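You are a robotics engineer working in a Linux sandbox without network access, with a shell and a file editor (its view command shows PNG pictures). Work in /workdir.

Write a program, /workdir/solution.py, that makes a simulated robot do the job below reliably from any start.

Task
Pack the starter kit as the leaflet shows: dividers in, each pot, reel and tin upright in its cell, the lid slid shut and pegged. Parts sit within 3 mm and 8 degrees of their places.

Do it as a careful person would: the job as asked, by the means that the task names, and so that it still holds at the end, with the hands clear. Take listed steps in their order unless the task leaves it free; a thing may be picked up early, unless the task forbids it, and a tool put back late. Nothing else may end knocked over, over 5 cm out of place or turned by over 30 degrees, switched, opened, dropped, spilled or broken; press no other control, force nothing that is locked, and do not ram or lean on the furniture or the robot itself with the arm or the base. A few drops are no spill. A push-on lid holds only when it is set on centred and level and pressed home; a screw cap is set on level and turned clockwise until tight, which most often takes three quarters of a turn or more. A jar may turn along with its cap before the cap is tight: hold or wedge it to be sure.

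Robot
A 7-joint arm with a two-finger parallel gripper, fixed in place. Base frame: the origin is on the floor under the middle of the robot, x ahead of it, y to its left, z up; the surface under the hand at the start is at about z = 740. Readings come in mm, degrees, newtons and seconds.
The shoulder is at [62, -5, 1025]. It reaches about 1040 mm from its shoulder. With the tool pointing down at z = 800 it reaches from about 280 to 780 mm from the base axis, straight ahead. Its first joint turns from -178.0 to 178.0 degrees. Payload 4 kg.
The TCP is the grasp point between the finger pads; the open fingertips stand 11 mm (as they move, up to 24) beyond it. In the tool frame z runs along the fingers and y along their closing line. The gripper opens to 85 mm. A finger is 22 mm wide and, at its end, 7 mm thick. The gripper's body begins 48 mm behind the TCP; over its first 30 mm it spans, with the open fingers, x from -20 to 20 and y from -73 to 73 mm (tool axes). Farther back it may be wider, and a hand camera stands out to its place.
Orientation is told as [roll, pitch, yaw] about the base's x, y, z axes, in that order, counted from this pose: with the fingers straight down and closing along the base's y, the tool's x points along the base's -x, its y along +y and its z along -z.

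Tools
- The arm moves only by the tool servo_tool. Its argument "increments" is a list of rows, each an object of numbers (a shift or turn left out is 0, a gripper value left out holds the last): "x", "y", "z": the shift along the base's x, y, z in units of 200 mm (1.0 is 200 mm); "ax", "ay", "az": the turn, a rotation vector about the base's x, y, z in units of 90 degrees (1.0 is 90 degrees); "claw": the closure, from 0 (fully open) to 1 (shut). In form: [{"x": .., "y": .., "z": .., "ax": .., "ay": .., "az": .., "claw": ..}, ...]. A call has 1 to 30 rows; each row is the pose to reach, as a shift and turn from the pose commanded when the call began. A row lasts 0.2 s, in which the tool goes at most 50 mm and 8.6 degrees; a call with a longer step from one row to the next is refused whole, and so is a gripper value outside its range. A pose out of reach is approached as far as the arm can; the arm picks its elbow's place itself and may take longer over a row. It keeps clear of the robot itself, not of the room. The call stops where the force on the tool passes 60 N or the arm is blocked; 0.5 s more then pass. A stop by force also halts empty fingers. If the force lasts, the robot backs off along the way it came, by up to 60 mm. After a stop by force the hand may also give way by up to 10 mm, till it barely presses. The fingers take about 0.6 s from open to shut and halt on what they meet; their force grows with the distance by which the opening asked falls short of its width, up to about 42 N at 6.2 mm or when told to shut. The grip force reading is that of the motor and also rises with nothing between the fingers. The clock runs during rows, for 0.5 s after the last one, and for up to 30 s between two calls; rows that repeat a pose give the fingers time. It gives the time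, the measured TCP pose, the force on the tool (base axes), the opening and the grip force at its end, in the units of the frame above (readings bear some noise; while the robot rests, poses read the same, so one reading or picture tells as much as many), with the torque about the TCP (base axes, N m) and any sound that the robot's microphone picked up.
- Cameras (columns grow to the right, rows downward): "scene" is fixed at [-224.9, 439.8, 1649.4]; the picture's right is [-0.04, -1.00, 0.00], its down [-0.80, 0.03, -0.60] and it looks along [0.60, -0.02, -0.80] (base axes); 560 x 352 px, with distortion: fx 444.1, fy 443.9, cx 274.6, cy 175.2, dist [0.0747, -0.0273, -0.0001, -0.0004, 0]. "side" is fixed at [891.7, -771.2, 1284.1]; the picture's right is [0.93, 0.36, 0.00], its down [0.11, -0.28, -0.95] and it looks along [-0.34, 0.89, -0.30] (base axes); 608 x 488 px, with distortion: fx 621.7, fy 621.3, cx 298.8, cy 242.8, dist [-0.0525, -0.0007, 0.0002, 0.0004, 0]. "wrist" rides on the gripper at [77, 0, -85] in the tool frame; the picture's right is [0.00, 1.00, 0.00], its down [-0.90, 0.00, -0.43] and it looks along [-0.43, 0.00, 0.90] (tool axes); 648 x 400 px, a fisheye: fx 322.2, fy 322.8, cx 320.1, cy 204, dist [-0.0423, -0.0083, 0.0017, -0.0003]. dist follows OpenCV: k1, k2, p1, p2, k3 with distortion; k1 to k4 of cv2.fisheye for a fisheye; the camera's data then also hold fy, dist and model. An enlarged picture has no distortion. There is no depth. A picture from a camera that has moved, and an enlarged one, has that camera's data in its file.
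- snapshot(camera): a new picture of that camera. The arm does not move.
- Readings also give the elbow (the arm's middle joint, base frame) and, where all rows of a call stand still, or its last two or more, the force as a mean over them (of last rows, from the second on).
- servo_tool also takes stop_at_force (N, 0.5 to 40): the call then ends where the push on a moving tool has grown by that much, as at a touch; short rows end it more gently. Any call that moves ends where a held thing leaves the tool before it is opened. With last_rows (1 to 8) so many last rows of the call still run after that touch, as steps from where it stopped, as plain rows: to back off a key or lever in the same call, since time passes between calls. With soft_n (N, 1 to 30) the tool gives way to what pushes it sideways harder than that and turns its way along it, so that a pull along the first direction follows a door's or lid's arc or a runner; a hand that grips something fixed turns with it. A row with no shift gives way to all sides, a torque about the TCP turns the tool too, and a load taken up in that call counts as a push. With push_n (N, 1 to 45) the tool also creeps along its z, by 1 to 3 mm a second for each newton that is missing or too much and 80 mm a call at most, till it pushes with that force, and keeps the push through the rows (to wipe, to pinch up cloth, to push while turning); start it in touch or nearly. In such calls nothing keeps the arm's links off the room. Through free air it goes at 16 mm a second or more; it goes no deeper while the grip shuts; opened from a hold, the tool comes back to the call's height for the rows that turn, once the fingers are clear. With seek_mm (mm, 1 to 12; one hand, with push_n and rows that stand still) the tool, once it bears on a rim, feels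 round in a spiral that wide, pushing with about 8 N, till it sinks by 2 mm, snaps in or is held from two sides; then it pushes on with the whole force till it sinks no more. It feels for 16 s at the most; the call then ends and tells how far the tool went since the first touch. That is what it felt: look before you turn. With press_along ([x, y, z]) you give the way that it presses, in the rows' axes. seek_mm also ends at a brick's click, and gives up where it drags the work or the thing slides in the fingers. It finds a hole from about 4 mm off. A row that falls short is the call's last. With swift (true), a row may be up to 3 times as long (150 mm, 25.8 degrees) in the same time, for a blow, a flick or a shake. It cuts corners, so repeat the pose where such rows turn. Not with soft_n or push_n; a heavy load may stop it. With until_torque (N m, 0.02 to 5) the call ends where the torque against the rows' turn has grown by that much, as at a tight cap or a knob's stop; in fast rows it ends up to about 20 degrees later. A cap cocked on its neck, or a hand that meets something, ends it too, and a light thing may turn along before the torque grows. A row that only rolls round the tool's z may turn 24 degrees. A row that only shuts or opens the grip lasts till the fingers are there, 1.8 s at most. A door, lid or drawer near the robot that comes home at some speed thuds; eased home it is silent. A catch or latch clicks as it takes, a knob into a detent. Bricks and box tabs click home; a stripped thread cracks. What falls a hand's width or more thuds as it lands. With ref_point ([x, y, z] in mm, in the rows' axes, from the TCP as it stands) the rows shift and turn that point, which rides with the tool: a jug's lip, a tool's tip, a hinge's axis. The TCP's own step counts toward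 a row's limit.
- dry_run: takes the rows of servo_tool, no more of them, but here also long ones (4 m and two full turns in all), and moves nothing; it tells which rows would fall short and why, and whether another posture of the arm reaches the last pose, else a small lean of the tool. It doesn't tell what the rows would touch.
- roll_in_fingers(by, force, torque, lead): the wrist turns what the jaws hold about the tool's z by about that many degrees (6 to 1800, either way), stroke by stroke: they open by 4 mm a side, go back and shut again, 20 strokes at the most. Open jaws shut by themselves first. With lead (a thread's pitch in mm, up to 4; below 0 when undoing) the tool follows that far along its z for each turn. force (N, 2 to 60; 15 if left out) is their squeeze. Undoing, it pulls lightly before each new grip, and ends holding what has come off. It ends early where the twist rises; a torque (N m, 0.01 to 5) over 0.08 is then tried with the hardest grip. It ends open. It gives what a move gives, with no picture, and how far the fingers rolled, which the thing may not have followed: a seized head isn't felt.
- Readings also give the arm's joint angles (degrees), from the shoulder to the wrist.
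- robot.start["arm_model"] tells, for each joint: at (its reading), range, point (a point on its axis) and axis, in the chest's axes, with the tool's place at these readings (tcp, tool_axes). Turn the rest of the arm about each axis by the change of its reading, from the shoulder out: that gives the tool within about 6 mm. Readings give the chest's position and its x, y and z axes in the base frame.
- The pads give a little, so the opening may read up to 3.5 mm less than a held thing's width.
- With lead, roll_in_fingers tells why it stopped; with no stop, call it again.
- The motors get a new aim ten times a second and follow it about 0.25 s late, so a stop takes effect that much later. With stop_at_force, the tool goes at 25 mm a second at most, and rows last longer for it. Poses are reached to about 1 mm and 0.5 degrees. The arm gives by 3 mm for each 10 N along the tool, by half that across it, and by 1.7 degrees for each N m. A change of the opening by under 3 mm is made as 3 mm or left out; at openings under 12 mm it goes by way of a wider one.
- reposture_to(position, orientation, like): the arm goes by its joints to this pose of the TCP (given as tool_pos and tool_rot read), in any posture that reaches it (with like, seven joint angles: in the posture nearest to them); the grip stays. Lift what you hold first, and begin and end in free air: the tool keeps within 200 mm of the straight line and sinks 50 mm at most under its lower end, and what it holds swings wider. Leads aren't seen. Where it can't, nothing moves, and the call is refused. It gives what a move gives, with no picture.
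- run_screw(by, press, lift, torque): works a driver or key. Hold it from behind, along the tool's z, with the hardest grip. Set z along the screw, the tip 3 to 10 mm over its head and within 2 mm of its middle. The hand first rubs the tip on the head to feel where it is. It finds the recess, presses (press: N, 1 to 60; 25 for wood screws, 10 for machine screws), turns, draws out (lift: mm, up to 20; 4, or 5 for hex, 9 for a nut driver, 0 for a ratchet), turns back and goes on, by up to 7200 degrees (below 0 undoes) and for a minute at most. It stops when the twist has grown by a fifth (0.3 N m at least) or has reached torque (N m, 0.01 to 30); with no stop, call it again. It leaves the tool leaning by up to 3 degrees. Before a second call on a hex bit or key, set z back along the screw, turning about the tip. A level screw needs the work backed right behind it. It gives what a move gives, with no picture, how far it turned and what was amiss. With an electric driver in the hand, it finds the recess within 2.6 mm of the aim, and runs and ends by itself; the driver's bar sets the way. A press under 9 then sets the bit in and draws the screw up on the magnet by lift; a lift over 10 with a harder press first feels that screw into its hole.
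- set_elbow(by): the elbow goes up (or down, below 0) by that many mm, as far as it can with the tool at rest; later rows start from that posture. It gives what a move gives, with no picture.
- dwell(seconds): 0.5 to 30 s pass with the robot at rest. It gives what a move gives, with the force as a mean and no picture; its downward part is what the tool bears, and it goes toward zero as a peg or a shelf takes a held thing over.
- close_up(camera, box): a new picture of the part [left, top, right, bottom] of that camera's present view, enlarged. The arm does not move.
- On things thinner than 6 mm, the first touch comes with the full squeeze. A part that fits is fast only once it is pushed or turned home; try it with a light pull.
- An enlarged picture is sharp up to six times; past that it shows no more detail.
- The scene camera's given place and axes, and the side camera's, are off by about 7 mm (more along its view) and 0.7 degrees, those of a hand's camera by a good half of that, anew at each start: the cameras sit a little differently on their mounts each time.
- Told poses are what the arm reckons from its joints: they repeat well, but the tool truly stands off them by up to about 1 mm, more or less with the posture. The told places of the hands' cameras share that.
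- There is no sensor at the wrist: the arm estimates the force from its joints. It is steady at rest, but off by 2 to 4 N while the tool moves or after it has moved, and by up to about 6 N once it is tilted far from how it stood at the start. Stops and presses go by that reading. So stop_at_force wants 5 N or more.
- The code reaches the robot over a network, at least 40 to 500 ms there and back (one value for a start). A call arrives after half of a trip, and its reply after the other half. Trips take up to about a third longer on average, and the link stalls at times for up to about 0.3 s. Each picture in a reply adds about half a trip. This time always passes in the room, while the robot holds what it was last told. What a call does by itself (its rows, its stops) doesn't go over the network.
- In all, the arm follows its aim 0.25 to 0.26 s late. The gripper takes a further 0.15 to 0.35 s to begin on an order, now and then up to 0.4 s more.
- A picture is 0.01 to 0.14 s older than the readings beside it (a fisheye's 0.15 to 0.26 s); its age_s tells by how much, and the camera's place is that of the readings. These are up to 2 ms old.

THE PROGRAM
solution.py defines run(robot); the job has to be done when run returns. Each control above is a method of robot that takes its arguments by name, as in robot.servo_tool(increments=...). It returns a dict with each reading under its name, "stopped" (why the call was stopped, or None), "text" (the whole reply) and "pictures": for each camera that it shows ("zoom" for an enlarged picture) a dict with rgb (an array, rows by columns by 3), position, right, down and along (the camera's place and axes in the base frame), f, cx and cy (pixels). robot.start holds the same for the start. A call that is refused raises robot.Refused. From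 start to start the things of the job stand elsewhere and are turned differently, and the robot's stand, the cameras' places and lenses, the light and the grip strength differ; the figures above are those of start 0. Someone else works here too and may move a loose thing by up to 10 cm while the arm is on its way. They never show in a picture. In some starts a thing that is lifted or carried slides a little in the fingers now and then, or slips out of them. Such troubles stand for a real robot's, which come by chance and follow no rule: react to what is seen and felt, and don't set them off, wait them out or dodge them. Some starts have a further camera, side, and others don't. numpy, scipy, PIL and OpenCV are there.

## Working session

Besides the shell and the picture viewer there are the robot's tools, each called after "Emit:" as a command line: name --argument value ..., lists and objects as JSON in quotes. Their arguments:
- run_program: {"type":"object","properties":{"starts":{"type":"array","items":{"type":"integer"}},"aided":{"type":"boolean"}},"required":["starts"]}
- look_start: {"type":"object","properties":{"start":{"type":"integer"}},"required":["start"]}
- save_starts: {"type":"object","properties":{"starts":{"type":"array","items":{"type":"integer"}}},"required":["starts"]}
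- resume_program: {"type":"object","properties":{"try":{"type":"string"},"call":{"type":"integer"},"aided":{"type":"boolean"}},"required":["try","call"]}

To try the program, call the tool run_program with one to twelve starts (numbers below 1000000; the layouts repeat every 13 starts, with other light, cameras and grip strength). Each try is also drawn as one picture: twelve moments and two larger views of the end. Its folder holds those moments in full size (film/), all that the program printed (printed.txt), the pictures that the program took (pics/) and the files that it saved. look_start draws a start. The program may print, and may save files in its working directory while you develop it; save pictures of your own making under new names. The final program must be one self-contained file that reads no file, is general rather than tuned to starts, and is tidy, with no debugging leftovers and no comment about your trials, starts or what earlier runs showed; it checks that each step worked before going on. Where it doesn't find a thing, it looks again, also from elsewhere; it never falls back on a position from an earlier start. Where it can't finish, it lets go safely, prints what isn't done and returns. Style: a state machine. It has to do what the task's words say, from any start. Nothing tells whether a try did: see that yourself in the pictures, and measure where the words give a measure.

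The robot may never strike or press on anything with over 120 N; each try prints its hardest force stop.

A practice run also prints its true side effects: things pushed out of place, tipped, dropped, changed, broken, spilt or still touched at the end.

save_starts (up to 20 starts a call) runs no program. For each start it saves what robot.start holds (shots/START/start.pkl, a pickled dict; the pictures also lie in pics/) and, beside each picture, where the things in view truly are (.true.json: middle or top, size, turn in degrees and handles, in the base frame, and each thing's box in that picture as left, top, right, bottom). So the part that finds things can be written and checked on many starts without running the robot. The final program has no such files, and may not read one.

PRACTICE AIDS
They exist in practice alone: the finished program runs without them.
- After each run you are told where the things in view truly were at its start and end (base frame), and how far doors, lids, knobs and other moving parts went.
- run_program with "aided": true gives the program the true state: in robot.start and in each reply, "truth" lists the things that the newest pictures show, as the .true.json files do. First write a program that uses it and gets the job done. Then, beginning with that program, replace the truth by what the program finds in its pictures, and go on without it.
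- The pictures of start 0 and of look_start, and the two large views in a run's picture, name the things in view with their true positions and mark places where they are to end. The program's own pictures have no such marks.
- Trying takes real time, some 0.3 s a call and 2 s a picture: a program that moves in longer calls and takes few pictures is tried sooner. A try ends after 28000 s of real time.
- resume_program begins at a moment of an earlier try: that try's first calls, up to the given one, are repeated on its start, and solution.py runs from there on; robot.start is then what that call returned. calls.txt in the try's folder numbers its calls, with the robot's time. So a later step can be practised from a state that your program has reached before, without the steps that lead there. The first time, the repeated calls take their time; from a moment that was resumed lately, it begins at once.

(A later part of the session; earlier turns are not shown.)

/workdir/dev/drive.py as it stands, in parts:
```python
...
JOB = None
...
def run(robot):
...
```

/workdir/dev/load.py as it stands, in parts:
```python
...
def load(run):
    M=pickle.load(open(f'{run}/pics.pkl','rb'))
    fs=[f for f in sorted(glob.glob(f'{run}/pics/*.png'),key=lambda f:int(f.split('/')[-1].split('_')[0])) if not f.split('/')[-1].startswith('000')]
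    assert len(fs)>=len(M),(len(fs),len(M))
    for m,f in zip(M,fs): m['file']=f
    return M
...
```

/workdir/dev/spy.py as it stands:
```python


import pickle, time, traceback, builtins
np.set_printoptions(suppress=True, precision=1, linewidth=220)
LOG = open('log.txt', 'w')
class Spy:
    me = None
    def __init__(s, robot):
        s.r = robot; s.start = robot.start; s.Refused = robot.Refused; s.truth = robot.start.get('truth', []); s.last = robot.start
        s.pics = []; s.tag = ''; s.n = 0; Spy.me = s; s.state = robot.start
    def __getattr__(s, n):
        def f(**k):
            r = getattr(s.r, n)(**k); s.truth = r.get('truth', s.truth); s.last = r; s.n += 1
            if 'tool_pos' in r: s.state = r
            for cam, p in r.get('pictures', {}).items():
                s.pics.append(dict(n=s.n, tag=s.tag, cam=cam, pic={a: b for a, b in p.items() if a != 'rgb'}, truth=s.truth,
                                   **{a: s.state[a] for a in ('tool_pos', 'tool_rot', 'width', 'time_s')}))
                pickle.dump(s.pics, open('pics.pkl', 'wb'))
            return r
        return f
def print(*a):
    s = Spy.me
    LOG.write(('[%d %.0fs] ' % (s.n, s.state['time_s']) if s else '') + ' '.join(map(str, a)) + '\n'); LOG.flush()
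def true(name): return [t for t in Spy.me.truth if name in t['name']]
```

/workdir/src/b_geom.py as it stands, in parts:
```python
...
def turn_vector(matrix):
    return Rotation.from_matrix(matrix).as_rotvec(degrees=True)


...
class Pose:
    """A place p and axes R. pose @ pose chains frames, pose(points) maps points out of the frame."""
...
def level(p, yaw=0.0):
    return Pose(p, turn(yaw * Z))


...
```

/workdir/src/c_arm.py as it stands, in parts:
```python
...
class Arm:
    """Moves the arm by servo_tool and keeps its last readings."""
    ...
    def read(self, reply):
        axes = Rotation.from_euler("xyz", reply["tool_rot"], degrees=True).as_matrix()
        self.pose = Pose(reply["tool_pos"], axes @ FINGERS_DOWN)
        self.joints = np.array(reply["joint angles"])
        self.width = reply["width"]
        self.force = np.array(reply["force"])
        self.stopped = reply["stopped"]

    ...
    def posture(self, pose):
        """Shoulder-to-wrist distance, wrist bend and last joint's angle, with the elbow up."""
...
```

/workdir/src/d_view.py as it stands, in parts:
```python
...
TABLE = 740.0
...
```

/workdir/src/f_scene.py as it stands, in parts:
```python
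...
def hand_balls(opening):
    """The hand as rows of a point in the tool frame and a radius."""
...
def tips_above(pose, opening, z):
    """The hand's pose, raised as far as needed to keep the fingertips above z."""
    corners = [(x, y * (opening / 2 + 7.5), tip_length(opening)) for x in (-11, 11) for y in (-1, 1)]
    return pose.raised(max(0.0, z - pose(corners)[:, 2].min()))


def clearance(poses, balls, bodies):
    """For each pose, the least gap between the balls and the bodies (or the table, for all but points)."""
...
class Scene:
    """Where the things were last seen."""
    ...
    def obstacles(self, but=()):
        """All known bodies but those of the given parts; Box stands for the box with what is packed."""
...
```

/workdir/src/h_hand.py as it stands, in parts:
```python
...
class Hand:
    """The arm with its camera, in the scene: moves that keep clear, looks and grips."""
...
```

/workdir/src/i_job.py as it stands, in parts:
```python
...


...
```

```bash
        self.must(arm.follow(arm.steps(arm.aim, first, 25) + across + arm.steps(across[-1], goal, 25), opening))
        if abs(arm.joints[2]) > 25:
            arm.raise_elbow()
        if np.linalg.norm(arm.pose.p - goal.p) > 6 or np.linalg.norm(turn_vector(arm.pose.R @ goal.R.T)) > 4:
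            print('short', arm.pose.p - goal.p, turn_vector(arm.pose.R @ goal.R.T), arm.joints, arm.posture(goal))  #D
            arm.aim = arm.pose
            raise Trouble("the arm fell short of its goal")
        arm.settle()

    def must(self, arrived):
        self.check_hold()
        if not arrived:
            raise Trouble(f"stopped on the way: {self.arm.stopped}")

    def check_hold(self):
        if self.held is not None and (self.arm.width < self.held_width - 2.5
                                      or "left the tool" in (self.arm.stopped or "")):
            part, self.held = self.held, None
            part.pose = None
            raise Trouble(f"the {part.name} slipped out of the fingers")

    def go(self, *goals, step=20.0):
        self.must(self.arm.line(*goals, step=step))

    def feel(self, *goals, force=8.0, step=5.0):
        """Goes through the goals slowly. True if it met something on the way."""
        arrived = self.arm.line(*goals, step=step, stop_at_force=force)
        self.check_hold()
        return not arrived

    def look_at(self, point, distance, opening=None, yaws=range(0, 360, 30)):
        """Takes a picture of the point from as straight above it as the arm can."""
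        sight = CAMERA(distance * unit(np.array([0, -0.17, 1])))
        options = [(abs(tilt - 10) / 5, [Pose(point - hand_axes(yaw, tilt) @ sight, hand_axes(yaw, tilt))])
                   for yaw in yaws for tilt in range(-20, 70, 10)]
        (pose,), = self.choose("look", options, opening or self.arm.width, want=25, least=12)
        self.travel(pose, opening)
        return self.picture()

    def take(self, part, grasp, width, grip=None):
        """From above the grasp: goes down to it and grips the part. grip is the part's pose in the hand."""
        if self.feel(grasp, force=10, step=8):
            raise Trouble(f"met something on the way down to the {part.name}")
        self.arm.open_to(0)
        print('take', part.name, self.arm.width, (grasp.inv() @ self.arm.pose).p)  #D
        if not width - 3.5 < self.arm.width < width + 2:
            raise Trouble(f"the fingers did not close on the {part.name}")
        grip = grip or self.arm.pose.inv() @ part.pose
        self.held, self.held_width, part.packed = part, self.arm.width, False
        self.grip = grip.shifted(-grip(part.shape.centre)[1] * Y)

    def holding_at(self, pose):
        """The pose of the hand that brings the held part to this pose."""
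        return pose @ self.grip.inv()

    def release(self, play):
        part, self.held = self.held, None
        part.pose = self.arm.pose @ self.grip
        self.arm.open_to(self.arm.width + play)

    def set_down(self, pose, play):
        """Carries the held part till the hand is at the pose or the part stands, lets go and rises."""
        self.travel(self.lifted(pose, pose.p[2] + 20))
        self.feel(pose, force=7)
        self.release(play)
        self.go(self.lifted(self.arm.aim, self.arm.aim.p[2] + 35), step=12)

    def press(self, pose, force, start=10.0):
        """Presses down with shut fingers, from start above the pose. Returns how far above it they stay."""
        self.travel(pose.raised(start), opening=0, height=pose.p[2] + 45)
        self.feel(pose.raised(-force / 3 - 3), force=force, step=2)
        height = self.arm.pose.p[2] - pose.p[2]
        print('press', height, self.arm.force, self.arm.stopped)  #D
        self.go(pose.raised(45))
        return height
EOF
cat > src/i_job.py <<'EOF'


# ---------------------------------------------------------------- the job

ENDS = [level((0, 0, 0), yaw) for yaw in (0, 180)]


def spins(step):
    return [level((0, 0, 0), yaw) for yaw in range(0, 360, step)]


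def pinch(point, yaw, tilt, width, depth, offset=0.0):
    """The hand's pose with its pads on the point, depth behind their tips and offset from their middle."""
    return Pose(point, hand_axes(yaw, tilt)) @ Pose((offset, 0, depth - tip_length(width)))


class Job:
    """The state machine. Each state is a method that does one step, checks it and returns the next state."""

    def __init__(self, robot):
        self.robot, self.scene = robot, Scene()
        self.hand = Hand(robot, self.scene)
        self.arm = self.hand.arm
        camera = robot.start["pictures"]["scene"]
        watched = camera["position"] + camera["along"] * (TABLE - camera["position"][2]) / camera["along"][2]
        self.middle = self.arm.azimuth(watched)
        self.part = None

    # ---- looking

    def sweep(self):
        arm, hand = self.arm, self.hand
        azimuths = self.middle + np.array([-39, -13, 13, 39])
        if arm.azimuth(arm.pose.p) > self.middle:
            azimuths = azimuths[::-1]
        views = []
        for azimuth in azimuths:
            pose = Pose(arm.around(535, azimuth, 1100), hand_axes(azimuth - 180, 22))
            if hand.table_colour is None and not views:
                arm.unwind(pose)
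            else:
                hand.travel(pose, height=1000)
            views.append(hand.picture(WIDE))
        if hand.table_colour is None:
            hand.table_colour = np.median(np.vstack([view.table_colour() for view in views]), 0)
            for view in views:
                view.balance(hand.table_colour)
        return views

    def calibrate(self):
        """Finds how the camera sits on the hand, from the box seen from several sides."""
        hand, scene = self.hand, self.scene
        views = []
        facing = self.arm.azimuth(scene.box.p) - 180
        for turned, x, y, z in ((0, 0, 0, 190), (-100, 50, 0, 150), (-50, -70, 20, 130),
                                (40, 70, -20, 130), (100, -50, 0, 150), (100, 60, 0, 120)):
            options = [(abs(more) / 5 + back / 10, [Pose(scene.box((x, y, z)) + back * direction(facing),
                                                         hand_axes(facing + turned + more))])
                       for more in (0, -20, 20, -40, 40) for back in (0, 30, 60, 100)]
            (pose,), = hand.choose("look at the box", options, FULL_OPENING, want=25, least=12)
            hand.travel(pose)
            views.append(hand.picture())
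        mount = hand.mount.copy()
        pose, _ = fit(Box, scene.box, views, flat(10, 5), reach=14, mount=mount)
        shares = [fit(Box, pose, [view], flat(0), reach=0.5)[1] for view in views]
        print('calib', mount, np.round(shares, 2).tolist(), err(pose, 'kit box'))  #D
        if min(shares) < 0.55:
            raise Trouble("the box was not where it had been seen")
        hand.mount = mount
        scene.move_box(pose)
        return self.choose

    def look_into_box(self, near):
        """Takes a picture from over the inside of the box, near this pose, and measures the box anew."""
        hand, scene = self.hand, self.scene
        eye, inside = scene.box.inv()(near(CAMERA.p)), np.array([100, 35, np.inf])
        pose = near.shifted(scene.box.R @ (eye.clip(-inside, inside) - eye))
        (pose,), = hand.choose("look into the box", [(0, [pose]), (5, [hand.lifted(near, 0)])], self.arm.width)
        hand.travel(pose, height=min(CRUISE, pose.p[2]))
        view = hand.picture()
        self.measure_box(view)
        return view

    def measure_box(self, view):
        held = [] if self.hand.held is None else self.hand.held.shape.solids
        solids = [solid.placed(self.arm.pose @ self.hand.grip) for solid in held]
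        pose, share = locate(Box, self.scene.box, [view], flat(7, 3), solids)
        print('box', '%.2f' % share, (self.scene.box.inv() @ pose).p[:2], round(wrap(pose.yaw - self.scene.box.yaw), 2), err(pose, 'kit box'))  #D
        if share < 0.5:
            raise Trouble("the box was not where it had been seen")
        self.scene.move_box(pose)

    def measure(self, part, view, play, shape=None, solids=()):
        """Finds the part in the view, near where it was last seen."""
        pose, share = locate(shape or part.shape, part.pose, [view], play, solids)
        print('measure', part.name, '%.2f' % share, (part.pose.inv() @ pose).p, err(pose, part.name))  #D
        if share < 0.45:
            raise Trouble(f"the {part.name} was not where it had been seen")
        part.pose = pose

    def free_spots(self, near, room):
        """Places on the table with this much room round them, as (cost, place), the best first."""
        spots = np.array([self.arm.around(radius, azimuth, TABLE) for radius in range(380, 680, 25)
                          for azimuth in self.middle + np.arange(-50, 50, 3)])
        gaps = self.scene.room(spots, [self.part])
        costs = np.linalg.norm(spots - near, axis=1) / 100 + np.maximum(0, 2 * room - gaps) / 15
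        return [(costs[index], spots[index]) for index in np.argsort(costs) if gaps[index] > room]

    # ---- the order of the work

    def choose(self):
        self.part = part = next((part for part in self.scene.parts if not part.packed), None)
        if part is None:
            return None
        Spy.me.tag = part.name  #D
        if part.pose is None:
            raise Trouble(f"the {part.name} was not found")
        if isinstance(part.shape, Divider):
            return self.pick_divider
        if isinstance(part.shape, Lid):
            return self.make_room
        upright = part.pose.R[2, 2]
        if upright < -0.7:
            return self.lay_down
        if upright < 0.7:
            return self.pick_lying
        return self.pick_pot if isinstance(part.shape, Pot) else self.press_peg

    # ---- dividers

    def pick_divider(self):
        hand, part = self.hand, self.part
        grip = pinch((0 if part.shape.notches else 15, 0, 9.5), 180, 0, 4, 0)
        options = [(0, [(part.pose @ end @ grip).raised(45), part.pose @ end @ grip], end) for end in ENDS]
        (hover, _), end = hand.choose("take the divider", options, 18, but=[part])
        hand.travel(hover, opening=18)
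        self.measure(part, hand.picture(), flat(7, 3))
        part.pose = part.pose @ end
        hand.go((part.pose @ grip).raised(28))
        hand.take(part, part.pose @ grip, 4)
        hand.go(self.arm.aim.raised(20), step=8)
        return self.insert_divider

    def insert_divider(self):
        """One end goes in first and finds its wall; then the divider levels out and slides down its slots."""
        hand, scene, part = self.hand, self.scene, self.part
        half = part.shape.length / 2
        wall = (Box.LEDGE if part.shape.notches else Box.RIM) - Box.FLOOR
        pitch = np.degrees(6.5 / half)

        def at(way, shift, height, lean=0.0, aside=0.0):
            """The hand's pose with the divider's leading corner shifted along its slot, at this height."""
            corner = Pose((half + shift, aside, height), turn(lean * Y)) @ Pose((-half, 0, 0))
            return hand.holding_at(scene.box @ part.home @ way @ corner)

        options = [(0, [at(end, 0, 75), at(end, 0, 0)], end) for end in ENDS]
        (hover, _), end = hand.choose("reach into the box", options, 16, but=scene.dividers, least=-3)
        self.look_into_box(hover)
        hand.go(at(end, -4, wall + 9, pitch))
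        if hand.feel(at(end, -4, wall - 4, pitch), force=6, step=3):
            raise Trouble("the divider met the rim of the box")
        hand.go(at(end, 1.0, wall - 4, pitch), at(end, 1.4, wall - 4), step=1.6)
        print(' level', ((scene.box @ part.home @ end).inv() @ self.arm.pose @ hand.grip).p, self.arm.force)  #D
        height = wall - 4
        for aside in (0, 1.2, -1.2, 2.2, -2.2):
            hand.feel(at(end, 0.2, height + 1.5, 0, aside), at(end, 0.2, height - 3, 0, aside),
                      at(end, 0.2, -1.5), force=9, step=3)
            height = (self.arm.pose @ hand.grip).p[2] - TABLE - Box.FLOOR
            print(' down', aside, ((scene.box @ part.home @ end).inv() @ self.arm.pose @ hand.grip).p, self.arm.force)  #D
            if height < 7:
                break
        else:
            raise Trouble("the divider jammed in its slots")
        hand.release(11)
        hand.go(self.arm.aim.raised(45))
        part.pose = scene.box @ part.home @ end
        if height > 1.5 and hand.press(part.pose @ pinch(Divider.HEIGHT * Z, 180, 0, 0, 0), 8) > 2:
            raise Trouble("the divider did not go home")
        part.packed = True
        print('result', inbox(part))  #D
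        return self.choose

    # ---- pots, reels and the tin

    def cell_options(self, grip, step):
        """Hand poses that put the pot into its cell, keeping the fingertips above the dividers."""
        home, top = self.scene.box @ self.part.home, TABLE + Box.FLOOR + Divider.HEIGHT + 1.5
        options = [(0, [tips_above(home @ spin @ grip, 38, top)], spin) for spin in spins(step)]
        return self.hand.rank(options, 42, but=[self.part, *self.scene.dividers], want=2.5, least=0.3)

    def pick_pot(self):
        hand, scene, part = self.hand, self.scene, self.part
        in_box = Box.OUTSIDE.placed(scene.box).distance(part.pose.p) < 0
        opening, top = (44, TABLE + Box.FLOOR + Divider.HEIGHT + 1.5) if in_box else (54, TABLE + 2)
        plans = []
        for tilt in (0, 10, -10, 20, 30, 40):
            for offset in (0, 3, -3, 6, -6):
                grip = pinch((part.shape.height - 10 + abs(tilt) / 12) * Z, 0, tilt, 38, 4, offset)
                options = [(0, [tips_above(part.pose @ spin @ grip, 38, top)]) for spin in spins(5 if in_box else 15)]
                for cost, (grasp,) in hand.rank(options, opening, but=[part, *scene.dividers], want=2.5 if in_box else 6,
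                                                least=0.0 if in_box else 1.5)[:1]:
                    cells = self.cell_options(grasp.inv().__matmul__(part.pose).inv(), 10)
                    plans.append((cost + abs(tilt) / 10 + abs(offset) / 4 + (cells[0][0] if cells else 20), grasp))
            if plans and min(cost for cost, _ in plans) < 2 + abs(tilt) / 10:
                break
        if not plans:
            raise Trouble(f"no room or reach to take the {part.name}")
        print('plan', round(min(plans, key=lambda plan: plan[0])[0], 1), 'tilt %.0f' % angle_between(min(plans, key=lambda plan: plan[0])[1].R[:, 2], -Z))  #D
        grip = part.pose.inv() @ min(plans, key=lambda plan: plan[0])[1]
        hand.travel(hand.lifted(part.pose @ grip, (part.pose @ grip).p[2] + 50), opening=opening)
        if in_box:
            self.measure(part, hand.picture(), flat(5), part.shape.top_only())
        else:
            self.measure(part, hand.picture(), flat(10))
        hand.go(hand.lifted(part.pose @ grip, (part.pose @ grip).p[2] + (32 if in_box else 22)))
        hand.take(part, part.pose @ grip, 38)
        return self.place_pot

    def place_pot(self):
        hand, scene, part = self.hand, self.scene, self.part
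        cells = self.cell_options(hand.grip.inv(), 5)
        if not cells:
            return self.put_aside
        cost, (pose,), spin = cells[0]
        print('cell', round(cost, 1))  #D
        place = scene.box.inv() @ pose
        self.look_into_box(hand.lifted(pose, CRUISE))
        hand.go(hand.lifted(scene.box @ place, CRUISE - 5), (scene.box @ place).raised(36))
        hand.feel(scene.box @ place, force=7, step=5)
        print(' down', ((scene.box @ place).inv() @ self.arm.pose).p, self.arm.force, self.arm.stopped)  #D
        if self.arm.pose.p[2] > pose.p[2] + 9:
            raise Trouble(f"the {part.name} met something on the way into its cell")
        hand.release(4.5)
        hand.go(self.arm.aim.raised(30), step=8)
        return self.check_pot

    def check_pot(self):
        scene, part = self.scene, self.part
        view = self.look_into_box(self.hand.lifted(self.arm.aim, CRUISE))
        part.pose = scene.box @ part.home
        self.measure(part, view, flat(7), part.shape.top_only(), [solid.placed(scene.box) for solid in Box.solids])
        miss = np.linalg.norm(part.pose.p - scene.box(part.home.p))
        print('result', inbox(part), 'seen', (scene.box.inv()(part.pose.p) - part.home.p)[:2])  #D
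        if miss > 2.0:
            part.troubles += 1
            return self.pick_pot
        part.packed = True
        return self.choose

    def put_aside(self):
        """Stands the held pot or peg on a free place nearby."""
        hand, part = self.hand, self.part
        options = [(cost, [tips_above(hand.holding_at(Pose(spot) @ spin), self.arm.width, TABLE + 1.5)])
                   for cost, spot in self.free_spots(self.arm.pose.p, 35)[:12] for spin in spins(30)]
        (pose,), = hand.choose(f"put the {part.name} down", options, 54)
        hand.set_down(pose, 14)
        part.pose = level([*part.pose.p[:2], TABLE])
        return self.choose

    # ---- turning a pot or the peg the right way up, in quarter turns

    def lay_down(self):
        hand, part, shape = self.hand, self.part, self.part.shape
        width = 2 * shape.radius
        self.measure(part, hand.look_at(part.pose(shape.centre), 170, width + 16), flat(10))
        options = [(0, [pinch(part.pose(shape.waist * Z), yaw, 55, width, 3, 2.5)]) for yaw in range(0, 360, 15)]
        (grasp,), = hand.choose(f"take the {part.name}", options, width + 16, but=[part], want=12)
        hand.travel(grasp.raised(30))
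        hand.take(part, grasp, width)
        options = []
        for cost, spot in self.free_spots(part.pose.p, 45)[:25]:
            for yaw in range(0, 360, 20):
                hand_pose = Pose(R=hand_axes(yaw, -35))
                hand_pose = hand_pose.shifted(spot + shape.radius * Z - (hand_pose @ hand.grip)(shape.centre))
                options.append((cost, [tips_above(hand_pose, width, TABLE + 1),
                                       pinch(spot + shape.radius * Z, yaw, 50, width, 3)]))
        (pose, _), = hand.choose(f"lay the {part.name} down", options, width + 16, want=12)
        hand.set_down(pose, 10)
        axis = part.pose.R[:, 2]
        lying = level([*part.pose(shape.centre)[:2], TABLE + shape.radius], heading(axis))
        part.pose = lying @ Pose(R=turn(90 * Y)) @ Pose(-shape.centre)
        return self.choose

    def pick_lying(self):
        hand, part, shape = self.hand, self.part, self.part.shape
        width = 2 * shape.radius
        self.measure(part, hand.look_at(part.pose(shape.centre), 170, width + 16), np.array([0, 14, 14, 20, 0, 0]))
        point, yaw = part.pose(shape.waist * Z), heading(part.pose.R[:, 2])
        options = [(cost, [pinch(point, yaw + 180 * (tilt < 0), tilt, width, 3, offset)])
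                   for cost, tilt, offset in ((0, 50, 4.4), (0, -40, -3.7))]
        (grasp,), = hand.choose(f"take the {part.name}", options, width + 16, but=[part])
        hand.travel(grasp.raised(25))
        hand.take(part, grasp, width)
        return self.put_aside if isinstance(shape, Pot) else self.insert_peg

    # ---- the lid

    def slide_options(self, box):
        """The ways to hold the lid's knob in which the hand can slide it into a box at this pose."""
        return [(0, [box @ level((x, 0, Box.LEDGE)) @ end @ KNOB_GRIP for x in (225, 115, 0)], end) for end in ENDS]

    def make_room(self):
        """Turns and shifts the box by its wall, if the lid could not be slid in as it stands."""
        hand, scene, arm = self.hand, self.scene, self.arm
        way = bulk_balls(Lid.bulk, level((230, 0, Box.LEDGE)))
        others = scene.obstacles([Box, self.part])
        rim = Box.OUTSIDE.points()[Box.OUTSIDE.points()[:, 2] == 0]

        def will_do(box, gap):
            return clearance([box], way, others)[0] > gap and hand.rank(
                self.slide_options(box), 30, but=[Box, self.part], least=gap)

        if will_do(scene.box, 10):
            return self.fetch_lid
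        moves = sorted(itertools.product(range(-120, 121, 30), range(-120, 121, 30), range(-120, 121, 10)),
                       key=lambda move: np.hypot(*move[:2]) / 2 + abs(move[2]))
        least = min(10, scene.room(scene.box(rim), [Box]).min() - 2)
        for x, y, twist in moves:
            path = [scene.box.nudged(share * np.array([x, y, 0, 0, 0, twist])) for share in np.linspace(0, 1, 7)]
            if not will_do(path[-1], 25) or scene.room(np.array([box(rim) for box in path]), [Box]).min() < least:
                continue
            grips = [pinch((along, side * 56.5, 50), yaw, 0, 9, 0)
                     for along in (-6, 45, -60) for side in (1, -1) for yaw in (0, 180)]
            options = hand.rank([(abs(grip.p[0]) / 30, [box @ grip for box in path], grip) for grip in grips],
                                24, but=[Box], least=8)
            if options:
                break
        else:
            raise Trouble("no room to slide the lid in")
        grip = options[0][2]
        print('turn box', x, y, twist, grip.p)  #D
        self.look_into_box((scene.box @ grip).raised(50))
        hand.travel((scene.box @ grip).raised(20), opening=22, height=CRUISE - 15)
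        if hand.feel(scene.box @ grip):
            raise Trouble("met something on the way down to the box's wall")
        arm.open_to(0)
        if not 6 < arm.width < 11:
            raise Trouble("the fingers did not close on the box's wall")
        count = 3 + int(np.hypot(x, y) / 8 + abs(twist) / 3)
        path = [scene.box.nudged(share * np.array([x, y, 0, 0, 0, twist])) for share in np.linspace(0, 1, count)]
        hand.must(arm.follow([box @ grip for box in path]))
        scene.move_box(arm.pose @ grip.inv())
        scene.move_box(level([*scene.box.p[:2], TABLE], scene.box.yaw))
        arm.open_to(20)
        hand.go(arm.aim.raised(30))
        self.measure_box(hand.look_at(scene.box((0, 0, 50)), 230))
        return self.make_room

    def fetch_lid(self):
        """Brings the lid to where the hand can take it from straight above."""
        hand, scene, part = self.hand, self.scene, self.part
        if self.knob_options():
            return self.pick_lid
        self.measure(part, hand.look_at(part.pose(Lid.centre), 260), flat(10, 4))
        options = []
        for x, yaw, tilt, skew in itertools.product((0, 12, -12), range(0, 360, 90), range(10, 60, 5), (0, 8, -8)):
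            width = 50 if yaw % 180 else 14
            if width == 14 or not x:
                grip = tips_above(pinch((x, 0, 12), yaw, tilt, width, 6), width, 5.5)
                options.append((tilt / 10 + abs(x) / 6 + abs(skew) / 3 + width / 25,
                                [part.pose @ level((0, 0, 0), skew) @ grip], grip, width))
        (grasp,), grip, width = hand.choose("take the lid", options, 70, but=[part], want=6)
        print('fetch', 'tilt %.0f' % angle_between(grasp.R[:, 2], -Z), width, grip.p)  #D
        footprint = Lid.bulk[0].points()[Lid.bulk[0].points()[:, 2] == 0]
        options = []
        for cost, spot in self.free_spots(part.pose.p, 65)[:150]:
            poses = [Pose(spot) @ spin for spin in spins(20)]
            gaps = scene.room(np.array([pose(footprint) for pose in poses]), [part]).min(1)
            options += [(cost + abs(wrap(pose.yaw - part.pose.yaw)) / 90 + max(0, 25 - gap) / 5,
                         [pose @ grip, pose @ end @ KNOB_GRIP])
                        for pose, gap in zip(poses, gaps) for end in ENDS if gap > 10]
        options = sorted(options, key=lambda option: option[0])[:400]
        (pose, _), = hand.choose("lay the lid down", options, width + 16, but=[part], want=6)
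        hand.travel(hand.lifted(grasp, grasp.p[2] + 30), opening=width + 24)
        hand.take(part, grasp, width, grip.inv())
        hand.set_down(pose.raised(-1), 16)
        part.pose = level([*part.pose.p[:2], TABLE], part.pose.yaw)
        return self.pick_lid

    def knob_options(self):
        ends = [end for _, _, end in self.hand.rank(self.slide_options(self.scene.box), 30, but=[Box, self.part])]
        return self.hand.rank([(end.R[0, 0] < 0, [self.part.pose @ end @ KNOB_GRIP], end) for end in ends],
                              30, but=[self.part], want=4)

    def pick_lid(self):
        hand, part = self.hand, self.part
        options = self.knob_options()
        if not options:
            return self.fetch_lid
        grip = options[0][2] @ KNOB_GRIP
        hand.travel(hand.lifted(part.pose @ grip, CRUISE), opening=30)
        self.measure(part, hand.picture(), flat(10, 5))
        hand.go((part.pose @ grip).raised(25))
        hand.take(part, part.pose @ grip, 14)
        g, share = fit(part.shape, self.arm.pose @ hand.grip, [hand.picture()], np.array([1, 1, 3, 1, 3, 1]), reach=3); d = hand.grip.inv() @ self.arm.pose.inv() @ g  #D
        print(' in hand', '%.2f' % share, d.p.round(2).tolist(), turn_vector(d.R).round(2).tolist())  #D
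        return self.slide_lid

    def slide_lid(self):
        """One edge of the nose goes between the walls first and finds its wall; then the lid levels and slides."""
        hand, scene, part = self.hand, self.scene, self.part

        def at(x, shift=0.0, height=0.0, roll=0.0):
            """The hand's pose with the lid's left edge shifted towards its wall, this high over the ledge."""
            left = Pose((x, Lid.HALF_WIDTH + shift, Box.LEDGE + height), turn(-roll * X))
            return hand.holding_at(scene.box @ left @ Pose(-Lid.HALF_WIDTH * Y))

        view = self.look_into_box(at(150, 0, 45))
        g, share = fit(part.shape, self.arm.pose @ hand.grip, [view], np.array([1, 1, 3, 1, 3, 1]), reach=3); d = hand.grip.inv() @ self.arm.pose.inv() @ g  #D
        print(' in hand', '%.2f' % share, d.p.round(2).tolist(), turn_vector(d.R).round(2).tolist())  #D
        start = 104 - Lid.NOSE
        def rep(tag): q = scene.box.inv() @ self.arm.pose @ hand.grip; print('  ', tag, q.p, turn_vector(q.R), scene.box.R.T @ self.arm.force, Spy.me.state['moment'], self.arm.stopped)  #D
        hand.go(at(start, -3, 40), at(start, -3, 19, 6))
        rep('hover')  #D
        if hand.feel(at(start, -3, 5, 6), force=6, step=3):
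            raise Trouble("the lid met the rim of the box")
        rep('low')  #D
        hand.go(at(start, 1.2, 5, 6), at(start, 1.5, 5), at(start, 0.2, 3), at(start, 0, -0.3), step=1.6)
        rep('level')  #D
        hand.feel(at(start - 25, 0, 0), force=8, step=3)
        rep('entered')  #D
        hand.feel(at(110, 0, 0.3), force=12, step=5)
        rep('half')  #D
        hand.feel(at(part.home.p[0] - 3, 0, 0.3), force=12, step=5)
        rep('shut')  #D
        hand.release(14)
        hand.go(self.arm.aim.raised(30))
        return self.check_lid

    def check_lid(self):
        hand, scene, part = self.hand, self.scene, self.part
        view = hand.look_at(scene.box((50, 0, 56)), 190)
        self.measure_box(view)
        part.pose = scene.box @ part.home
        self.measure(part, view, np.array([10, 0.5, 0, 0, 0, 0]), solids=[s.placed(scene.box) for s in Box.solids])
        print('result', inbox(part), 'seen', scene.box.inv()(part.pose.p))  #D
        part.packed = True
        return self.choose

    # ---- the peg

    def insert_peg(self):
        hand, scene, part = self.hand, self.scene, self.part
        options = [(0, [hand.holding_at(scene.box @ part.home.raised(9) @ spin)], spin) for spin in spins(10)]
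        _, spin = hand.choose("put the peg in", options, 26, but=[scene.lid], want=6, least=0.5)

        def at(height):
            """The hand's pose with the peg's tip this high over the lid."""
            return hand.holding_at(scene.box @ part.home.raised(18 + height) @ spin)

        self.measure_box(hand.look_at(scene.box((70, 0, 56)), 190))
        hand.travel(at(12))
        def rep(tag): q = scene.box.inv() @ self.arm.pose @ hand.grip; print('  ', tag, q.p, 'tilt %.1f' % angle_between(q.R[:, 2], Z), scene.box.R.T @ self.arm.force, Spy.me.state['moment'], self.arm.stopped)  #D
        hand.picture(); rep('hover'); print(true('locking'), scene.box(Box.HOLE))  #D
        if hand.feel(at(-8.5), force=6, step=2):
            rep('met')  #D
            self.arm.follow([self.arm.aim] * 2, push_n=9, seek_mm=4, press_along=[0, 0, -1])
            self.arm.aim = self.arm.pose
            print(Spy.me.last['text'])  #D
            hand.check_hold()
        rep('in')  #D
        if self.arm.pose.p[2] > at(-5.5).p[2]:
            raise Trouble("the peg did not find its hole")
        hand.release(10)
        hand.go(self.arm.aim.raised(35), step=10)
        part.pose = scene.box @ part.home
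        return self.press_peg

    def press_peg(self):
        hand, scene, part = self.hand, self.scene, self.part
        top = (scene.box @ part.home)(Peg.height * Z)
        options = [(0, [pinch(top, yaw, 0, 0, 0)]) for yaw in range(0, 360, 30)]
        (pose,), = hand.choose("press the peg home", options, 0, but=[part])
        print(true('locking'))  #D
        if hand.press(pose, 15, 20) > 1.5:
            raise Trouble("the peg did not go home")
        hand.picture(); print(true('locking'))  #D
        part.packed = True
        return self.choose


KNOB_GRIP = pinch((0, 0, 6), 0, 0, 14, 0)
EOF
cat > dev/drive.py <<'EOF'

def tpose(t):
    c = np.array(t['centre'])
    if 'peg' in t['name'] and 'block' not in t['name']:
        if t['tilt'] > 150: return Pose(c + 16 * Z, turn(180 * X))
        if t['tilt'] < 30: return Pose(c - 16 * Z)
        return None
    return level([*c[:2], t['foot_top_z'][0]], t['yaw'])
def nearest(pose, name):
    ts = true({'peg': 'locking', 'lid': 'sliding'}.get(name, name.split()[0] if 'divider' not in name and name != 'kit box' else name))
    return min(ts, key=lambda t: np.linalg.norm(np.array(t['centre']) - pose.p)) if ts else None
def err(pose, name):
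    t = nearest(pose, name)
    if t is None: return ''
    if tpose(t) is None or 30 < t['tilt'] < 150: return 'true %s yaw %s tilt %s; mine %s %s' % (t['centre'], t['yaw'], t['tilt'], pose(16 * Z), pose.R[:, 2].round(2).tolist())
    return 'err %s %.1f' % ((pose.p - tpose(t).p), wrap(pose.yaw - t['yaw'], 180))
JOB = None
def inbox(part):
    b = true('kit box'); t = nearest(JOB.scene.box @ part.home, part.name)
    if not b or t is None: return ''
    return '%s at %s yaw %.0f tilt %s z %s' % (part.name, (JOB.scene.box.inv()(t['centre']) - part.home.p)[:2], wrap(t['yaw'] - b[0]['yaw'] - part.home.yaw, 180), t['tilt'], t['foot_top_z'])
class Tab:
    def __init__(s, pts): s.h = cv2.convexHull(np.float32(pts)[:, :2])
    def margin(s, p): return np.array([cv2.pointPolygonTest(s.h, (float(q[0]), float(q[1])), True) + 45 for q in p.reshape(-1, 3)]).reshape(p.shape[:-1])
def from_truth(job):
    sc = job.scene; sc.box = tpose(true('kit box')[0])
    if sc.rack is None:
        sc.rack = Pose((tpose(true('long')[0]).p + tpose(true('short')[0]).p) / 2, tpose(true('long')[0]).R).at_height(TABLE)
        sc.table = Tab([t['centre'] for t in Spy.me.truth]); sc.peg_block = tpose(true('peg block')[0])
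    shorts = true('short')
    for p in sc.parts: p.packed = False
    for p in sc.parts:
        home = sc.box @ p.home
        if p.name == 'short divider':
            t = min(shorts, key=lambda t: np.linalg.norm(np.array(t['centre']) - home.p)); shorts.remove(t)
        else: t = nearest(home, p.name)
        p.pose = tpose(t) or p.pose
        if p.pose and np.linalg.norm(p.pose.p - home.p) < 3: p.packed = True
def run(robot):
    global JOB
    robot = Spy(robot); JOB = job = Job(robot); n = 0
    def survey():
        robot.tag = 'survey'; job.sweep(); from_truth(job); robot.tag = 'calib'
        return job.choose if job.hand.mount.any() else job.calibrate
    state = survey
    while state and n < 4:
        print('==', state.__name__, job.part and job.part.name)
        try: state = state()
        except Trouble as t:
            print('TROUBLE', t); n += 1
            if job.hand.held or 'divider slipped' in str(t): break
            job.arm.line(job.arm.aim.raised(60)); state = survey
        except Exception: print(traceback.format_exc()); break
EOF
cat > build.sh <<'EOF'
#!/bin/bash
# usage: build.sh [driver]  (no driver: the final program)
cd /workdir
if [ -z "$1" ]; then cat src/*.py | grep -v '  #D$' > solution.py; else cat src/*.py dev/spy.py dev/$1.py > solution.py; fi
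python -m py_compile solution.py && wc -l solution.py
EOF
./build.sh drive; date
```

```text
1416 solution.py
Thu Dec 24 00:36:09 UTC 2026
```

Emit:
run_program --starts '[3,6]' --aided true

```text
start 3: the program ran to its end; ended at 19 s after 10 calls; force stops 0; side effects: none; picture: runs/011_start3/film.png
truly, at the start (base frame, mm): kit box middle [437.0, 300.0, 771.0], turned 135.0 degrees; long divider middle [586.0, 110.0, 759.0], turned -73.0 degrees; short divider middle [482.0, 79.0, 759.0], turned -73.0 degrees; short divider middle [517.0, 89.0, 759.0], turned -73.0 degrees; short divider middle [551.0, 100.0, 759.0], turned -73.0 degrees; red bead pot middle [142.0, 395.0, 760.0], turned -45.0 degrees; yellow bead pot middle [598.0, 385.0, 760.0], turned 55.0 degrees; green bead pot middle [97.0, 622.0, 760.0], turned 61.0 degrees; purple bead pot middle [264.0, 490.0, 760.0], turned -39.0 degrees; pink bead pot middle [223.0, 401.0, 760.0], turned 128.0 degrees; white thread reel middle [290.0, 554.0, 760.0], turned -20.0 degrees; blue thread reel middle [455.0, 520.0, 760.0], turned 49.0 degrees; clasp tin middle [257.0, 325.0, 759.0], turned 48.0 degrees; sliding lid middle [784.0, 154.0, 752.0], turned 125.0 degrees; locking peg middle [646.0, 325.0, 756.0], turned -54.0 degrees; peg block middle [410.0, 184.0, 751.0], turned -45.0 degrees
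truly, at the end (base frame, mm): kit box middle [437.0, 300.0, 771.0], turned 135.0 degrees; long divider middle [586.0, 110.0, 759.0], turned -73.0 degrees; short divider middle [482.0, 79.0, 759.0], turned -73.0 degrees; short divider middle [517.0, 89.0, 759.0], turned -73.0 degrees; short divider middle [551.0, 100.0, 759.0], turned -73.0 degrees; red bead pot middle [142.0, 395.0, 760.0], turned -45.0 degrees; yellow bead pot middle [598.0, 385.0, 760.0], turned 55.0 degrees; green bead pot middle [97.0, 622.0, 760.0], turned 61.0 degrees; purple bead pot middle [264.0, 490.0, 760.0], turned -39.0 degrees; pink bead pot middle [223.0, 401.0, 760.0], turned 128.0 degrees; white thread reel middle [290.0, 554.0, 760.0], turned -20.0 degrees; blue thread reel middle [455.0, 520.0, 760.0], turned 49.0 degrees; clasp tin middle [257.0, 325.0, 759.0], turned 48.0 degrees; sliding lid middle [784.0, 154.0, 752.0], turned 125.0 degrees; locking peg middle [646.0, 325.0, 756.0], turned -54.0 degrees

start 6: the program ran to its end; ended at 18 s after 8 calls; force stops 0; side effects: none; picture: runs/011_start6/film.png
truly, at the start (base frame, mm): kit box middle [462.0, 365.0, 771.0], turned 129.0 degrees; long divider middle [653.0, 177.0, 759.0], turned -42.0 degrees; short divider middle [580.0, 97.0, 759.0], turned -42.0 degrees; short divider middle [604.0, 123.0, 759.0], turned -42.0 degrees; short divider middle [628.0, 150.0, 759.0], turned -42.0 degrees; red bead pot middle [283.0, 652.0, 760.0], turned -124.0 degrees; yellow bead pot middle [345.0, 606.0, 760.0], turned 116.0 degrees; green bead pot middle [240.0, 421.0, 760.0], turned 21.0 degrees; purple bead pot middle [247.0, 548.0, 760.0], turned 87.0 degrees; pink bead pot middle [596.0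, 389.0, 760.0], turned 63.0 degrees; white thread reel middle [166.0, 659.0, 760.0], turned 31.0 degrees; blue thread reel middle [307.0, 326.0, 760.0], turned 159.0 degrees; clasp tin middle [195.0, 489.0, 759.0], turned 86.0 degrees; sliding lid middle [770.0, 227.0, 752.0], turned -50.0 degrees; locking peg middle [397.0, 528.0, 756.0], turned 80.0 degrees; peg block middle [410.0, 255.0, 751.0], turned -45.0 degrees
truly, at the end (base frame, mm): kit box middle [462.0, 365.0, 771.0], turned 129.0 degrees; long divider middle [653.0, 177.0, 759.0], turned -42.0 degrees; short divider middle [580.0, 97.0, 759.0], turned -42.0 degrees; short divider middle [604.0, 123.0, 759.0], turned -42.0 degrees; short divider middle [628.0, 150.0, 759.0], turned -42.0 degrees; red bead pot middle [283.0, 652.0, 760.0], turned -124.0 degrees; yellow bead pot middle [345.0, 606.0, 760.0], turned 116.0 degrees; green bead pot middle [240.0, 421.0, 760.0], turned 21.0 degrees; purple bead pot middle [247.0, 548.0, 760.0], turned 87.0 degrees; pink bead pot middle [596.0, 389.0, 760.0], turned 63.0 degrees; white thread reel middle [166.0, 659.0, 760.0], turned 31.0 degrees; blue thread reel middle [307.0, 326.0, 760.0], turned 159.0 degrees; clasp tin middle [195.0, 489.0, 759.0], turned 86.0 degrees; sliding lid middle [770.0, 227.0, 752.0], turned -50.0 degrees; locking peg middle [397.0, 528.0, 756.0], turned 80.0 degrees
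```

```bash
cd /workdir && cat runs/011_start3/log.txt; cat runs/011_start3/calls.txt | cut -c1-150
```

```text
[0 0s] == survey None
[10 19s] Traceback (most recent call last):
  File "solution.py", line 1411, in run
    try: state = state()
                 ~~~~~^^
  File "solution.py", line 1406, in survey
    robot.tag = 'survey'; job.sweep(); from_truth(job); robot.tag = 'calib'
                                       ~~~~~~~~~~^^^^^
  File "solution.py", line 1392, in from_truth
    sc.table = Tab([t['centre'] for t in Spy.me.truth]); sc.peg_block = tpose(true('peg block')[0])
               ~~~^^^^^^^^^^^^^^^^^^^^^^^^^^^^^^^^^^^^^
  File "solution.py", line 1386, in __init__
    def __init__(s, pts): s.h = cv2.convexHull(np.float32(pts)[:, :2])
                                ~~~~~~~~~~~~~~^^^^^^^^^^^^^^^^^^^^^^^^
cv2.error: OpenCV(4.12.0) /io/opencv/modules/imgproc/src/convhull.cpp:143: error: (-215:Assertion failed) total >= 0 && (depth == CV_32F || depth == CV_32S) in function 'convexHull'


1 7.8 s reposture_to
2 7.8 s close_up
3 10.8 s servo_tool
4 10.8 s close_up
5 13.7 s servo_tool
6 14.7 s set_elbow
7 14.8 s close_up
8 17.6 s servo_tool
9 19.2 s set_elbow
10 19.3 s close_up
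```

```bash
cd /workdir && sed -i 's|cv2.convexHull(np.float32(pts)\[:, :2\])|cv2.convexHull(np.float32(pts)[:, :2].copy())|' dev/drive.py && ./build.sh drive; wc -l src/*
```

```text
1416 solution.py
   13 src/a_head.py
   86 src/b_geom.py
  131 src/c_arm.py
  244 src/d_view.py
  148 src/e_shapes.py
   76 src/f_scene.py
  159 src/h_hand.py
  482 src/i_job.py
 1339 total
```

Emit:
run_program --starts '[3,6]' --aided true

```text
start 3: the program ran to its end; ended at 19 s after 10 calls; force stops 0; side effects: none; picture: runs/012_start3/film.png
truly, at the start (base frame, mm): kit box middle [437.0, 300.0, 771.0], turned 135.0 degrees; long divider middle [586.0, 110.0, 759.0], turned -73.0 degrees; short divider middle [482.0, 79.0, 759.0], turned -73.0 degrees; short divider middle [517.0, 89.0, 759.0], turned -73.0 degrees; short divider middle [551.0, 100.0, 759.0], turned -73.0 degrees; red bead pot middle [142.0, 395.0, 760.0], turned -45.0 degrees; yellow bead pot middle [598.0, 385.0, 760.0], turned 55.0 degrees; green bead pot middle [97.0, 622.0, 760.0], turned 61.0 degrees; purple bead pot middle [264.0, 490.0, 760.0], turned -39.0 degrees; pink bead pot middle [223.0, 401.0, 760.0], turned 128.0 degrees; white thread reel middle [290.0, 554.0, 760.0], turned -20.0 degrees; blue thread reel middle [455.0, 520.0, 760.0], turned 49.0 degrees; clasp tin middle [257.0, 325.0, 759.0], turned 48.0 degrees; sliding lid middle [784.0, 154.0, 752.0], turned 125.0 degrees; locking peg middle [646.0, 325.0, 756.0], turned -54.0 degrees; peg block middle [410.0, 184.0, 751.0], turned -45.0 degrees
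truly, at the end (base frame, mm): kit box middle [437.0, 300.0, 771.0], turned 135.0 degrees; long divider middle [586.0, 110.0, 759.0], turned -73.0 degrees; short divider middle [482.0, 79.0, 759.0], turned -73.0 degrees; short divider middle [517.0, 89.0, 759.0], turned -73.0 degrees; short divider middle [551.0, 100.0, 759.0], turned -73.0 degrees; red bead pot middle [142.0, 395.0, 760.0], turned -45.0 degrees; yellow bead pot middle [598.0, 385.0, 760.0], turned 55.0 degrees; green bead pot middle [97.0, 622.0, 760.0], turned 61.0 degrees; purple bead pot middle [264.0, 490.0, 760.0], turned -39.0 degrees; pink bead pot middle [223.0, 401.0, 760.0], turned 128.0 degrees; white thread reel middle [290.0, 554.0, 760.0], turned -20.0 degrees; blue thread reel middle [455.0, 520.0, 760.0], turned 49.0 degrees; clasp tin middle [257.0, 325.0, 759.0], turned 48.0 degrees; sliding lid middle [784.0, 154.0, 752.0], turned 125.0 degrees; locking peg middle [646.0, 325.0, 756.0], turned -54.0 degrees

start 6: the program ran to its end; ended at 19 s after 8 calls; force stops 0; side effects: none; picture: runs/012_start6/film.png
truly, at the start (base frame, mm): kit box middle [462.0, 365.0, 771.0], turned 129.0 degrees; long divider middle [653.0, 177.0, 759.0], turned -42.0 degrees; short divider middle [580.0, 97.0, 759.0], turned -42.0 degrees; short divider middle [604.0, 123.0, 759.0], turned -42.0 degrees; short divider middle [628.0, 150.0, 759.0], turned -42.0 degrees; red bead pot middle [283.0, 652.0, 760.0], turned -124.0 degrees; yellow bead pot middle [345.0, 606.0, 760.0], turned 116.0 degrees; green bead pot middle [240.0, 421.0, 760.0], turned 21.0 degrees; purple bead pot middle [247.0, 548.0, 760.0], turned 87.0 degrees; pink bead pot middle [596.0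, 389.0, 760.0], turned 63.0 degrees; white thread reel middle [166.0, 659.0, 760.0], turned 31.0 degrees; blue thread reel middle [307.0, 326.0, 760.0], turned 159.0 degrees; clasp tin middle [195.0, 489.0, 759.0], turned 86.0 degrees; sliding lid middle [770.0, 227.0, 752.0], turned -50.0 degrees; locking peg middle [397.0, 528.0, 756.0], turned 80.0 degrees; peg block middle [410.0, 255.0, 751.0], turned -45.0 degrees
truly, at the end (base frame, mm): kit box middle [462.0, 365.0, 771.0], turned 129.0 degrees; long divider middle [653.0, 177.0, 759.0], turned -42.0 degrees; short divider middle [580.0, 97.0, 759.0], turned -42.0 degrees; short divider middle [604.0, 123.0, 759.0], turned -42.0 degrees; short divider middle [628.0, 150.0, 759.0], turned -42.0 degrees; red bead pot middle [283.0, 652.0, 760.0], turned -124.0 degrees; yellow bead pot middle [345.0, 606.0, 760.0], turned 116.0 degrees; green bead pot middle [240.0, 421.0, 760.0], turned 21.0 degrees; purple bead pot middle [247.0, 548.0, 760.0], turned 87.0 degrees; pink bead pot middle [596.0, 389.0, 760.0], turned 63.0 degrees; white thread reel middle [166.0, 659.0, 760.0], turned 31.0 degrees; blue thread reel middle [307.0, 326.0, 760.0], turned 159.0 degrees; clasp tin middle [195.0, 489.0, 759.0], turned 86.0 degrees; sliding lid middle [770.0, 227.0, 752.0], turned -50.0 degrees; locking peg middle [397.0, 528.0, 756.0], turned 80.0 degrees
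```

```bash
cd /workdir; cat runs/012_start3/log.txt | grep -v "^\[[0-9 s]*\] ==" | cut -c1-200; tail -5 runs/012_start6/log.txt
```

```text
[10 19s] Traceback (most recent call last):
  File "solution.py", line 1411, in run
    try: state = state()
                 ~~~~~^^
  File "solution.py", line 1406, in survey
    robot.tag = 'survey'; job.sweep(); from_truth(job); robot.tag = 'calib'
                                       ~~~~~~~~~~^^^^^
  File "solution.py", line 1392, in from_truth
    sc.table = Tab([t['centre'] for t in Spy.me.truth]); sc.peg_block = tpose(true('peg block')[0])
                                                                              ~~~~~~~~~~~~~~~~~^^^
IndexError: list index out of range

  File "solution.py", line 1392, in from_truth
    sc.table = Tab([t['centre'] for t in Spy.me.truth]); sc.peg_block = tpose(true('peg block')[0])
                                                                              ~~~~~~~~~~~~~~~~~^^^
IndexError: list index out of range
```

```bash
cd /workdir && python - <<'EOF'
p='dev/spy.py'; s=open(p).read()
s=s.replace("s.truth = r.get('truth', s.truth); s.last","s.truth = r.get('truth', s.truth); s.truth = s.truth + [t for t in s.known if t['name'] not in [u['name'] for u in s.truth]]; s.known = s.truth; s.last")
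s=s.replace("s.pics = []; s.tag","s.known = s.truth; s.pics = []; s.tag")
open(p,'w').write(s)
EOF
cat > dev/mock.py <<'EOF'
"""offline smoke test of the planning: python dev/mock.py layouts..."""
import sys,glob,json,os,pickle
os.chdir('/tmp')
for _f in sorted(glob.glob('/workdir/src/*.py'))+['/workdir/dev/spy.py','/workdir/dev/drive.py']: exec(compile(open(_f).read(),_f,'exec'))
import builtins
VERB=os.environ.get('V')
def print(*a):
    if VERB or a[0] in('TROUBLE','plan','fetch','turn box','cell','short') or 'Trace' in str(a[0]): OUT.append(' '.join(map(str,a)))
class FV:
    def table_colour(s): return np.ones((3,3))
    def balance(s,c): pass
class R:
    class Refused(Exception): pass
    def __init__(s,k):
        s.start=pickle.load(open(f'/workdir/shots/{k}/start.pkl','rb')); T={}
        for f in glob.glob(f'/workdir/shots/{k}/pics/*.true.json'):
            d=json.load(open(f)); d=d if isinstance(d,list) else d['things']
            for t in d: T[(t['name'],tuple(t['centre']))]=t
        s.start['truth']=list(T.values())
def follow(s,poses,opening=None,**o):
    prev=s.aim
    for p in poses:
        assert np.linalg.norm(p.p-prev.p)<50 and np.linalg.norm(turn_vector(p.R@prev.R.T))<8.6,'step'
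        r,b,sp=s.posture(p)
        if r>736 or abs(sp)>172 or b>122: print('short',round(r),round(b),round(sp),traceback.extract_stack()[-4].name,traceback.extract_stack()[-3].name); break
        prev=p
    s.pose=s.aim=poses[-1]; s.joints=np.zeros(7); Spy.me.n+=1
    if opening is not None:
        s.width=opening
        if opening==0:
            fr=sys._getframe(2); s.width=fr.f_locals.get('width',9 if fr.f_code.co_name=='make_room' else 0)
    return True
Arm.follow=follow
def unwind(s,p): s.pose=s.aim=p
Arm.unwind=unwind
Hand.picture=lambda s,w=None:FV()
def locate(shape,pose,*a,**k): return pose,1
def fit(shape,pose,*a,**k):
    if k.get('mount') is not None: k['mount']+=0.1
    return pose,1
Hand.press=(lambda f:lambda s,*a:(f(s,*a),0)[1])(Hand.press)
LEAF={0:(694,675,-50),3:(754,470,-41),5:(744,545,-45),6:(643,634,-39),7:(642,580,-59)}
ft=from_truth
def from_truth(job):
    ft(job)
    if K in LEAF:
        x,y,a=LEAF[K]; job.scene.leaflet=level((x,y,TABLE),a)@Pose((0,-67,0))
for K in map(int,sys.argv[1:]):
    OUT=[]; t0=time.time(); run(R(K)); builtins.print(K,'%.0fs'%(time.time()-t0),Spy.me.n,sum(p.packed for p in JOB.scene.parts),('\n' if VERB else ' | ').join(OUT))
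EOF
python dev/mock.py 3
```

```text
3 5s 187 14 plan 8.3 tilt 30 | cell 2.4 | plan 1.1 tilt 0 | cell 0.3 | plan 0.5 tilt 0 | cell 0.4 | plan 4.7 tilt 10 | cell 2.2 | plan 4.7 tilt 10 | cell 2.2 | plan 0.1 tilt 0 | cell 0.1 | plan 0.0 tilt 0 | cell 0.0 | plan 5.0 tilt 10 | cell 2.5 | fetch tilt 10 14 [ 3.2  0.  31.5] | short 343 2 174 run insert_peg
```

```bash
cd /workdir && cat > dev/t6.py <<'EOF'
import glob
for _f in sorted(glob.glob('/workdir/src/*.py')): exec(compile(open(_f).read(),_f,'exec'))
np.set_printoptions(suppress=True,precision=1,linewidth=200)
sc=Scene(); sc.box=level((0,0,TABLE))
for p in sc.pots: p.pose=sc.box@p.home
for k in (0,1,7):
  part=sc.pots[k]; print(part.name)
  for tilt in (0,10,20,30):
    row=[]
    for off in (-8,-6,-4,-2,0,2,4,6,8):
        grip=pinch((30+tilt/12)*Z,0,tilt,38,4,off); ys=np.arange(0,360,2.5)
        P=[tips_above(part.pose@level((0,0,0),y)@grip,38,TABLE+37.5) for y in ys]
        g=clearance(P,hand_balls(41),sc.obstacles([part])); row.append('%4.1f@%3d'%(g.max(),ys[g.argmax()]))
    print(tilt,'drop %.1f'%(P[0].p[2]-(part.pose@grip).p[2]),*row)
EOF
python dev/t6.py
```

```text
red pot
0 drop 3.5  1.8@315  0.4@315 -1.0@315 -2.4@315 -3.0@  0 -2.4@135 -1.0@135  0.4@135  1.8@135
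10 drop 3.1  2.1@315  0.7@315 -0.7@315 -2.1@315 -3.0@  0 -3.0@ 65 -2.2@132 -0.8@132  0.5@132
20 drop 2.6  1.7@315  1.0@315 -0.3@315 -1.7@315 -2.9@232 -2.9@122 -2.7@ 50 -2.0@130 -0.8@130
30 drop 2.0  1.3@315  0.9@315 -0.4@315 -1.6@315 -2.8@315 -3.0@  0 -3.0@217 -2.8@222 -2.2@127
yellow pot
0 drop 3.5  2.1@227  2.7@232  3.1@305  3.1@240  2.9@ 65  3.1@ 60  3.1@ 55  2.7@ 52  2.1@ 47
10 drop 3.1  2.1@315  2.7@310  2.8@305  2.8@300  2.7@295  1.9@ 65  2.0@120  1.9@ 55  1.6@267
20 drop 2.6  2.3@270  2.3@270  2.5@305  2.6@300  2.6@295  2.1@250  1.8@ 70  1.8@ 65  1.8@ 65
30 drop 2.0  3.1@270  2.5@270  2.3@235  2.7@300  2.7@245  2.4@290  2.5@252  2.7@ 72  2.5@ 70
clasp tin
0 drop 3.5  1.8@135  0.4@135 -1.0@135 -2.4@135 -3.0@  0 -2.4@315 -1.0@315  0.4@315  1.8@315
10 drop 3.1  2.1@135  0.7@135 -0.7@135 -2.1@135 -3.0@  0 -3.0@  0 -2.2@312 -0.8@312  0.5@312
20 drop 2.6  1.7@135  1.0@135 -0.3@135 -1.7@135 -3.0@135 -3.0@  0 -3.0@  0 -2.0@310 -0.8@310
30 drop 2.0  1.3@135  0.9@135 -0.4@135 -1.6@135 -2.8@135 -3.0@  0 -2.8@ 37 -2.8@ 42 -2.2@307
```

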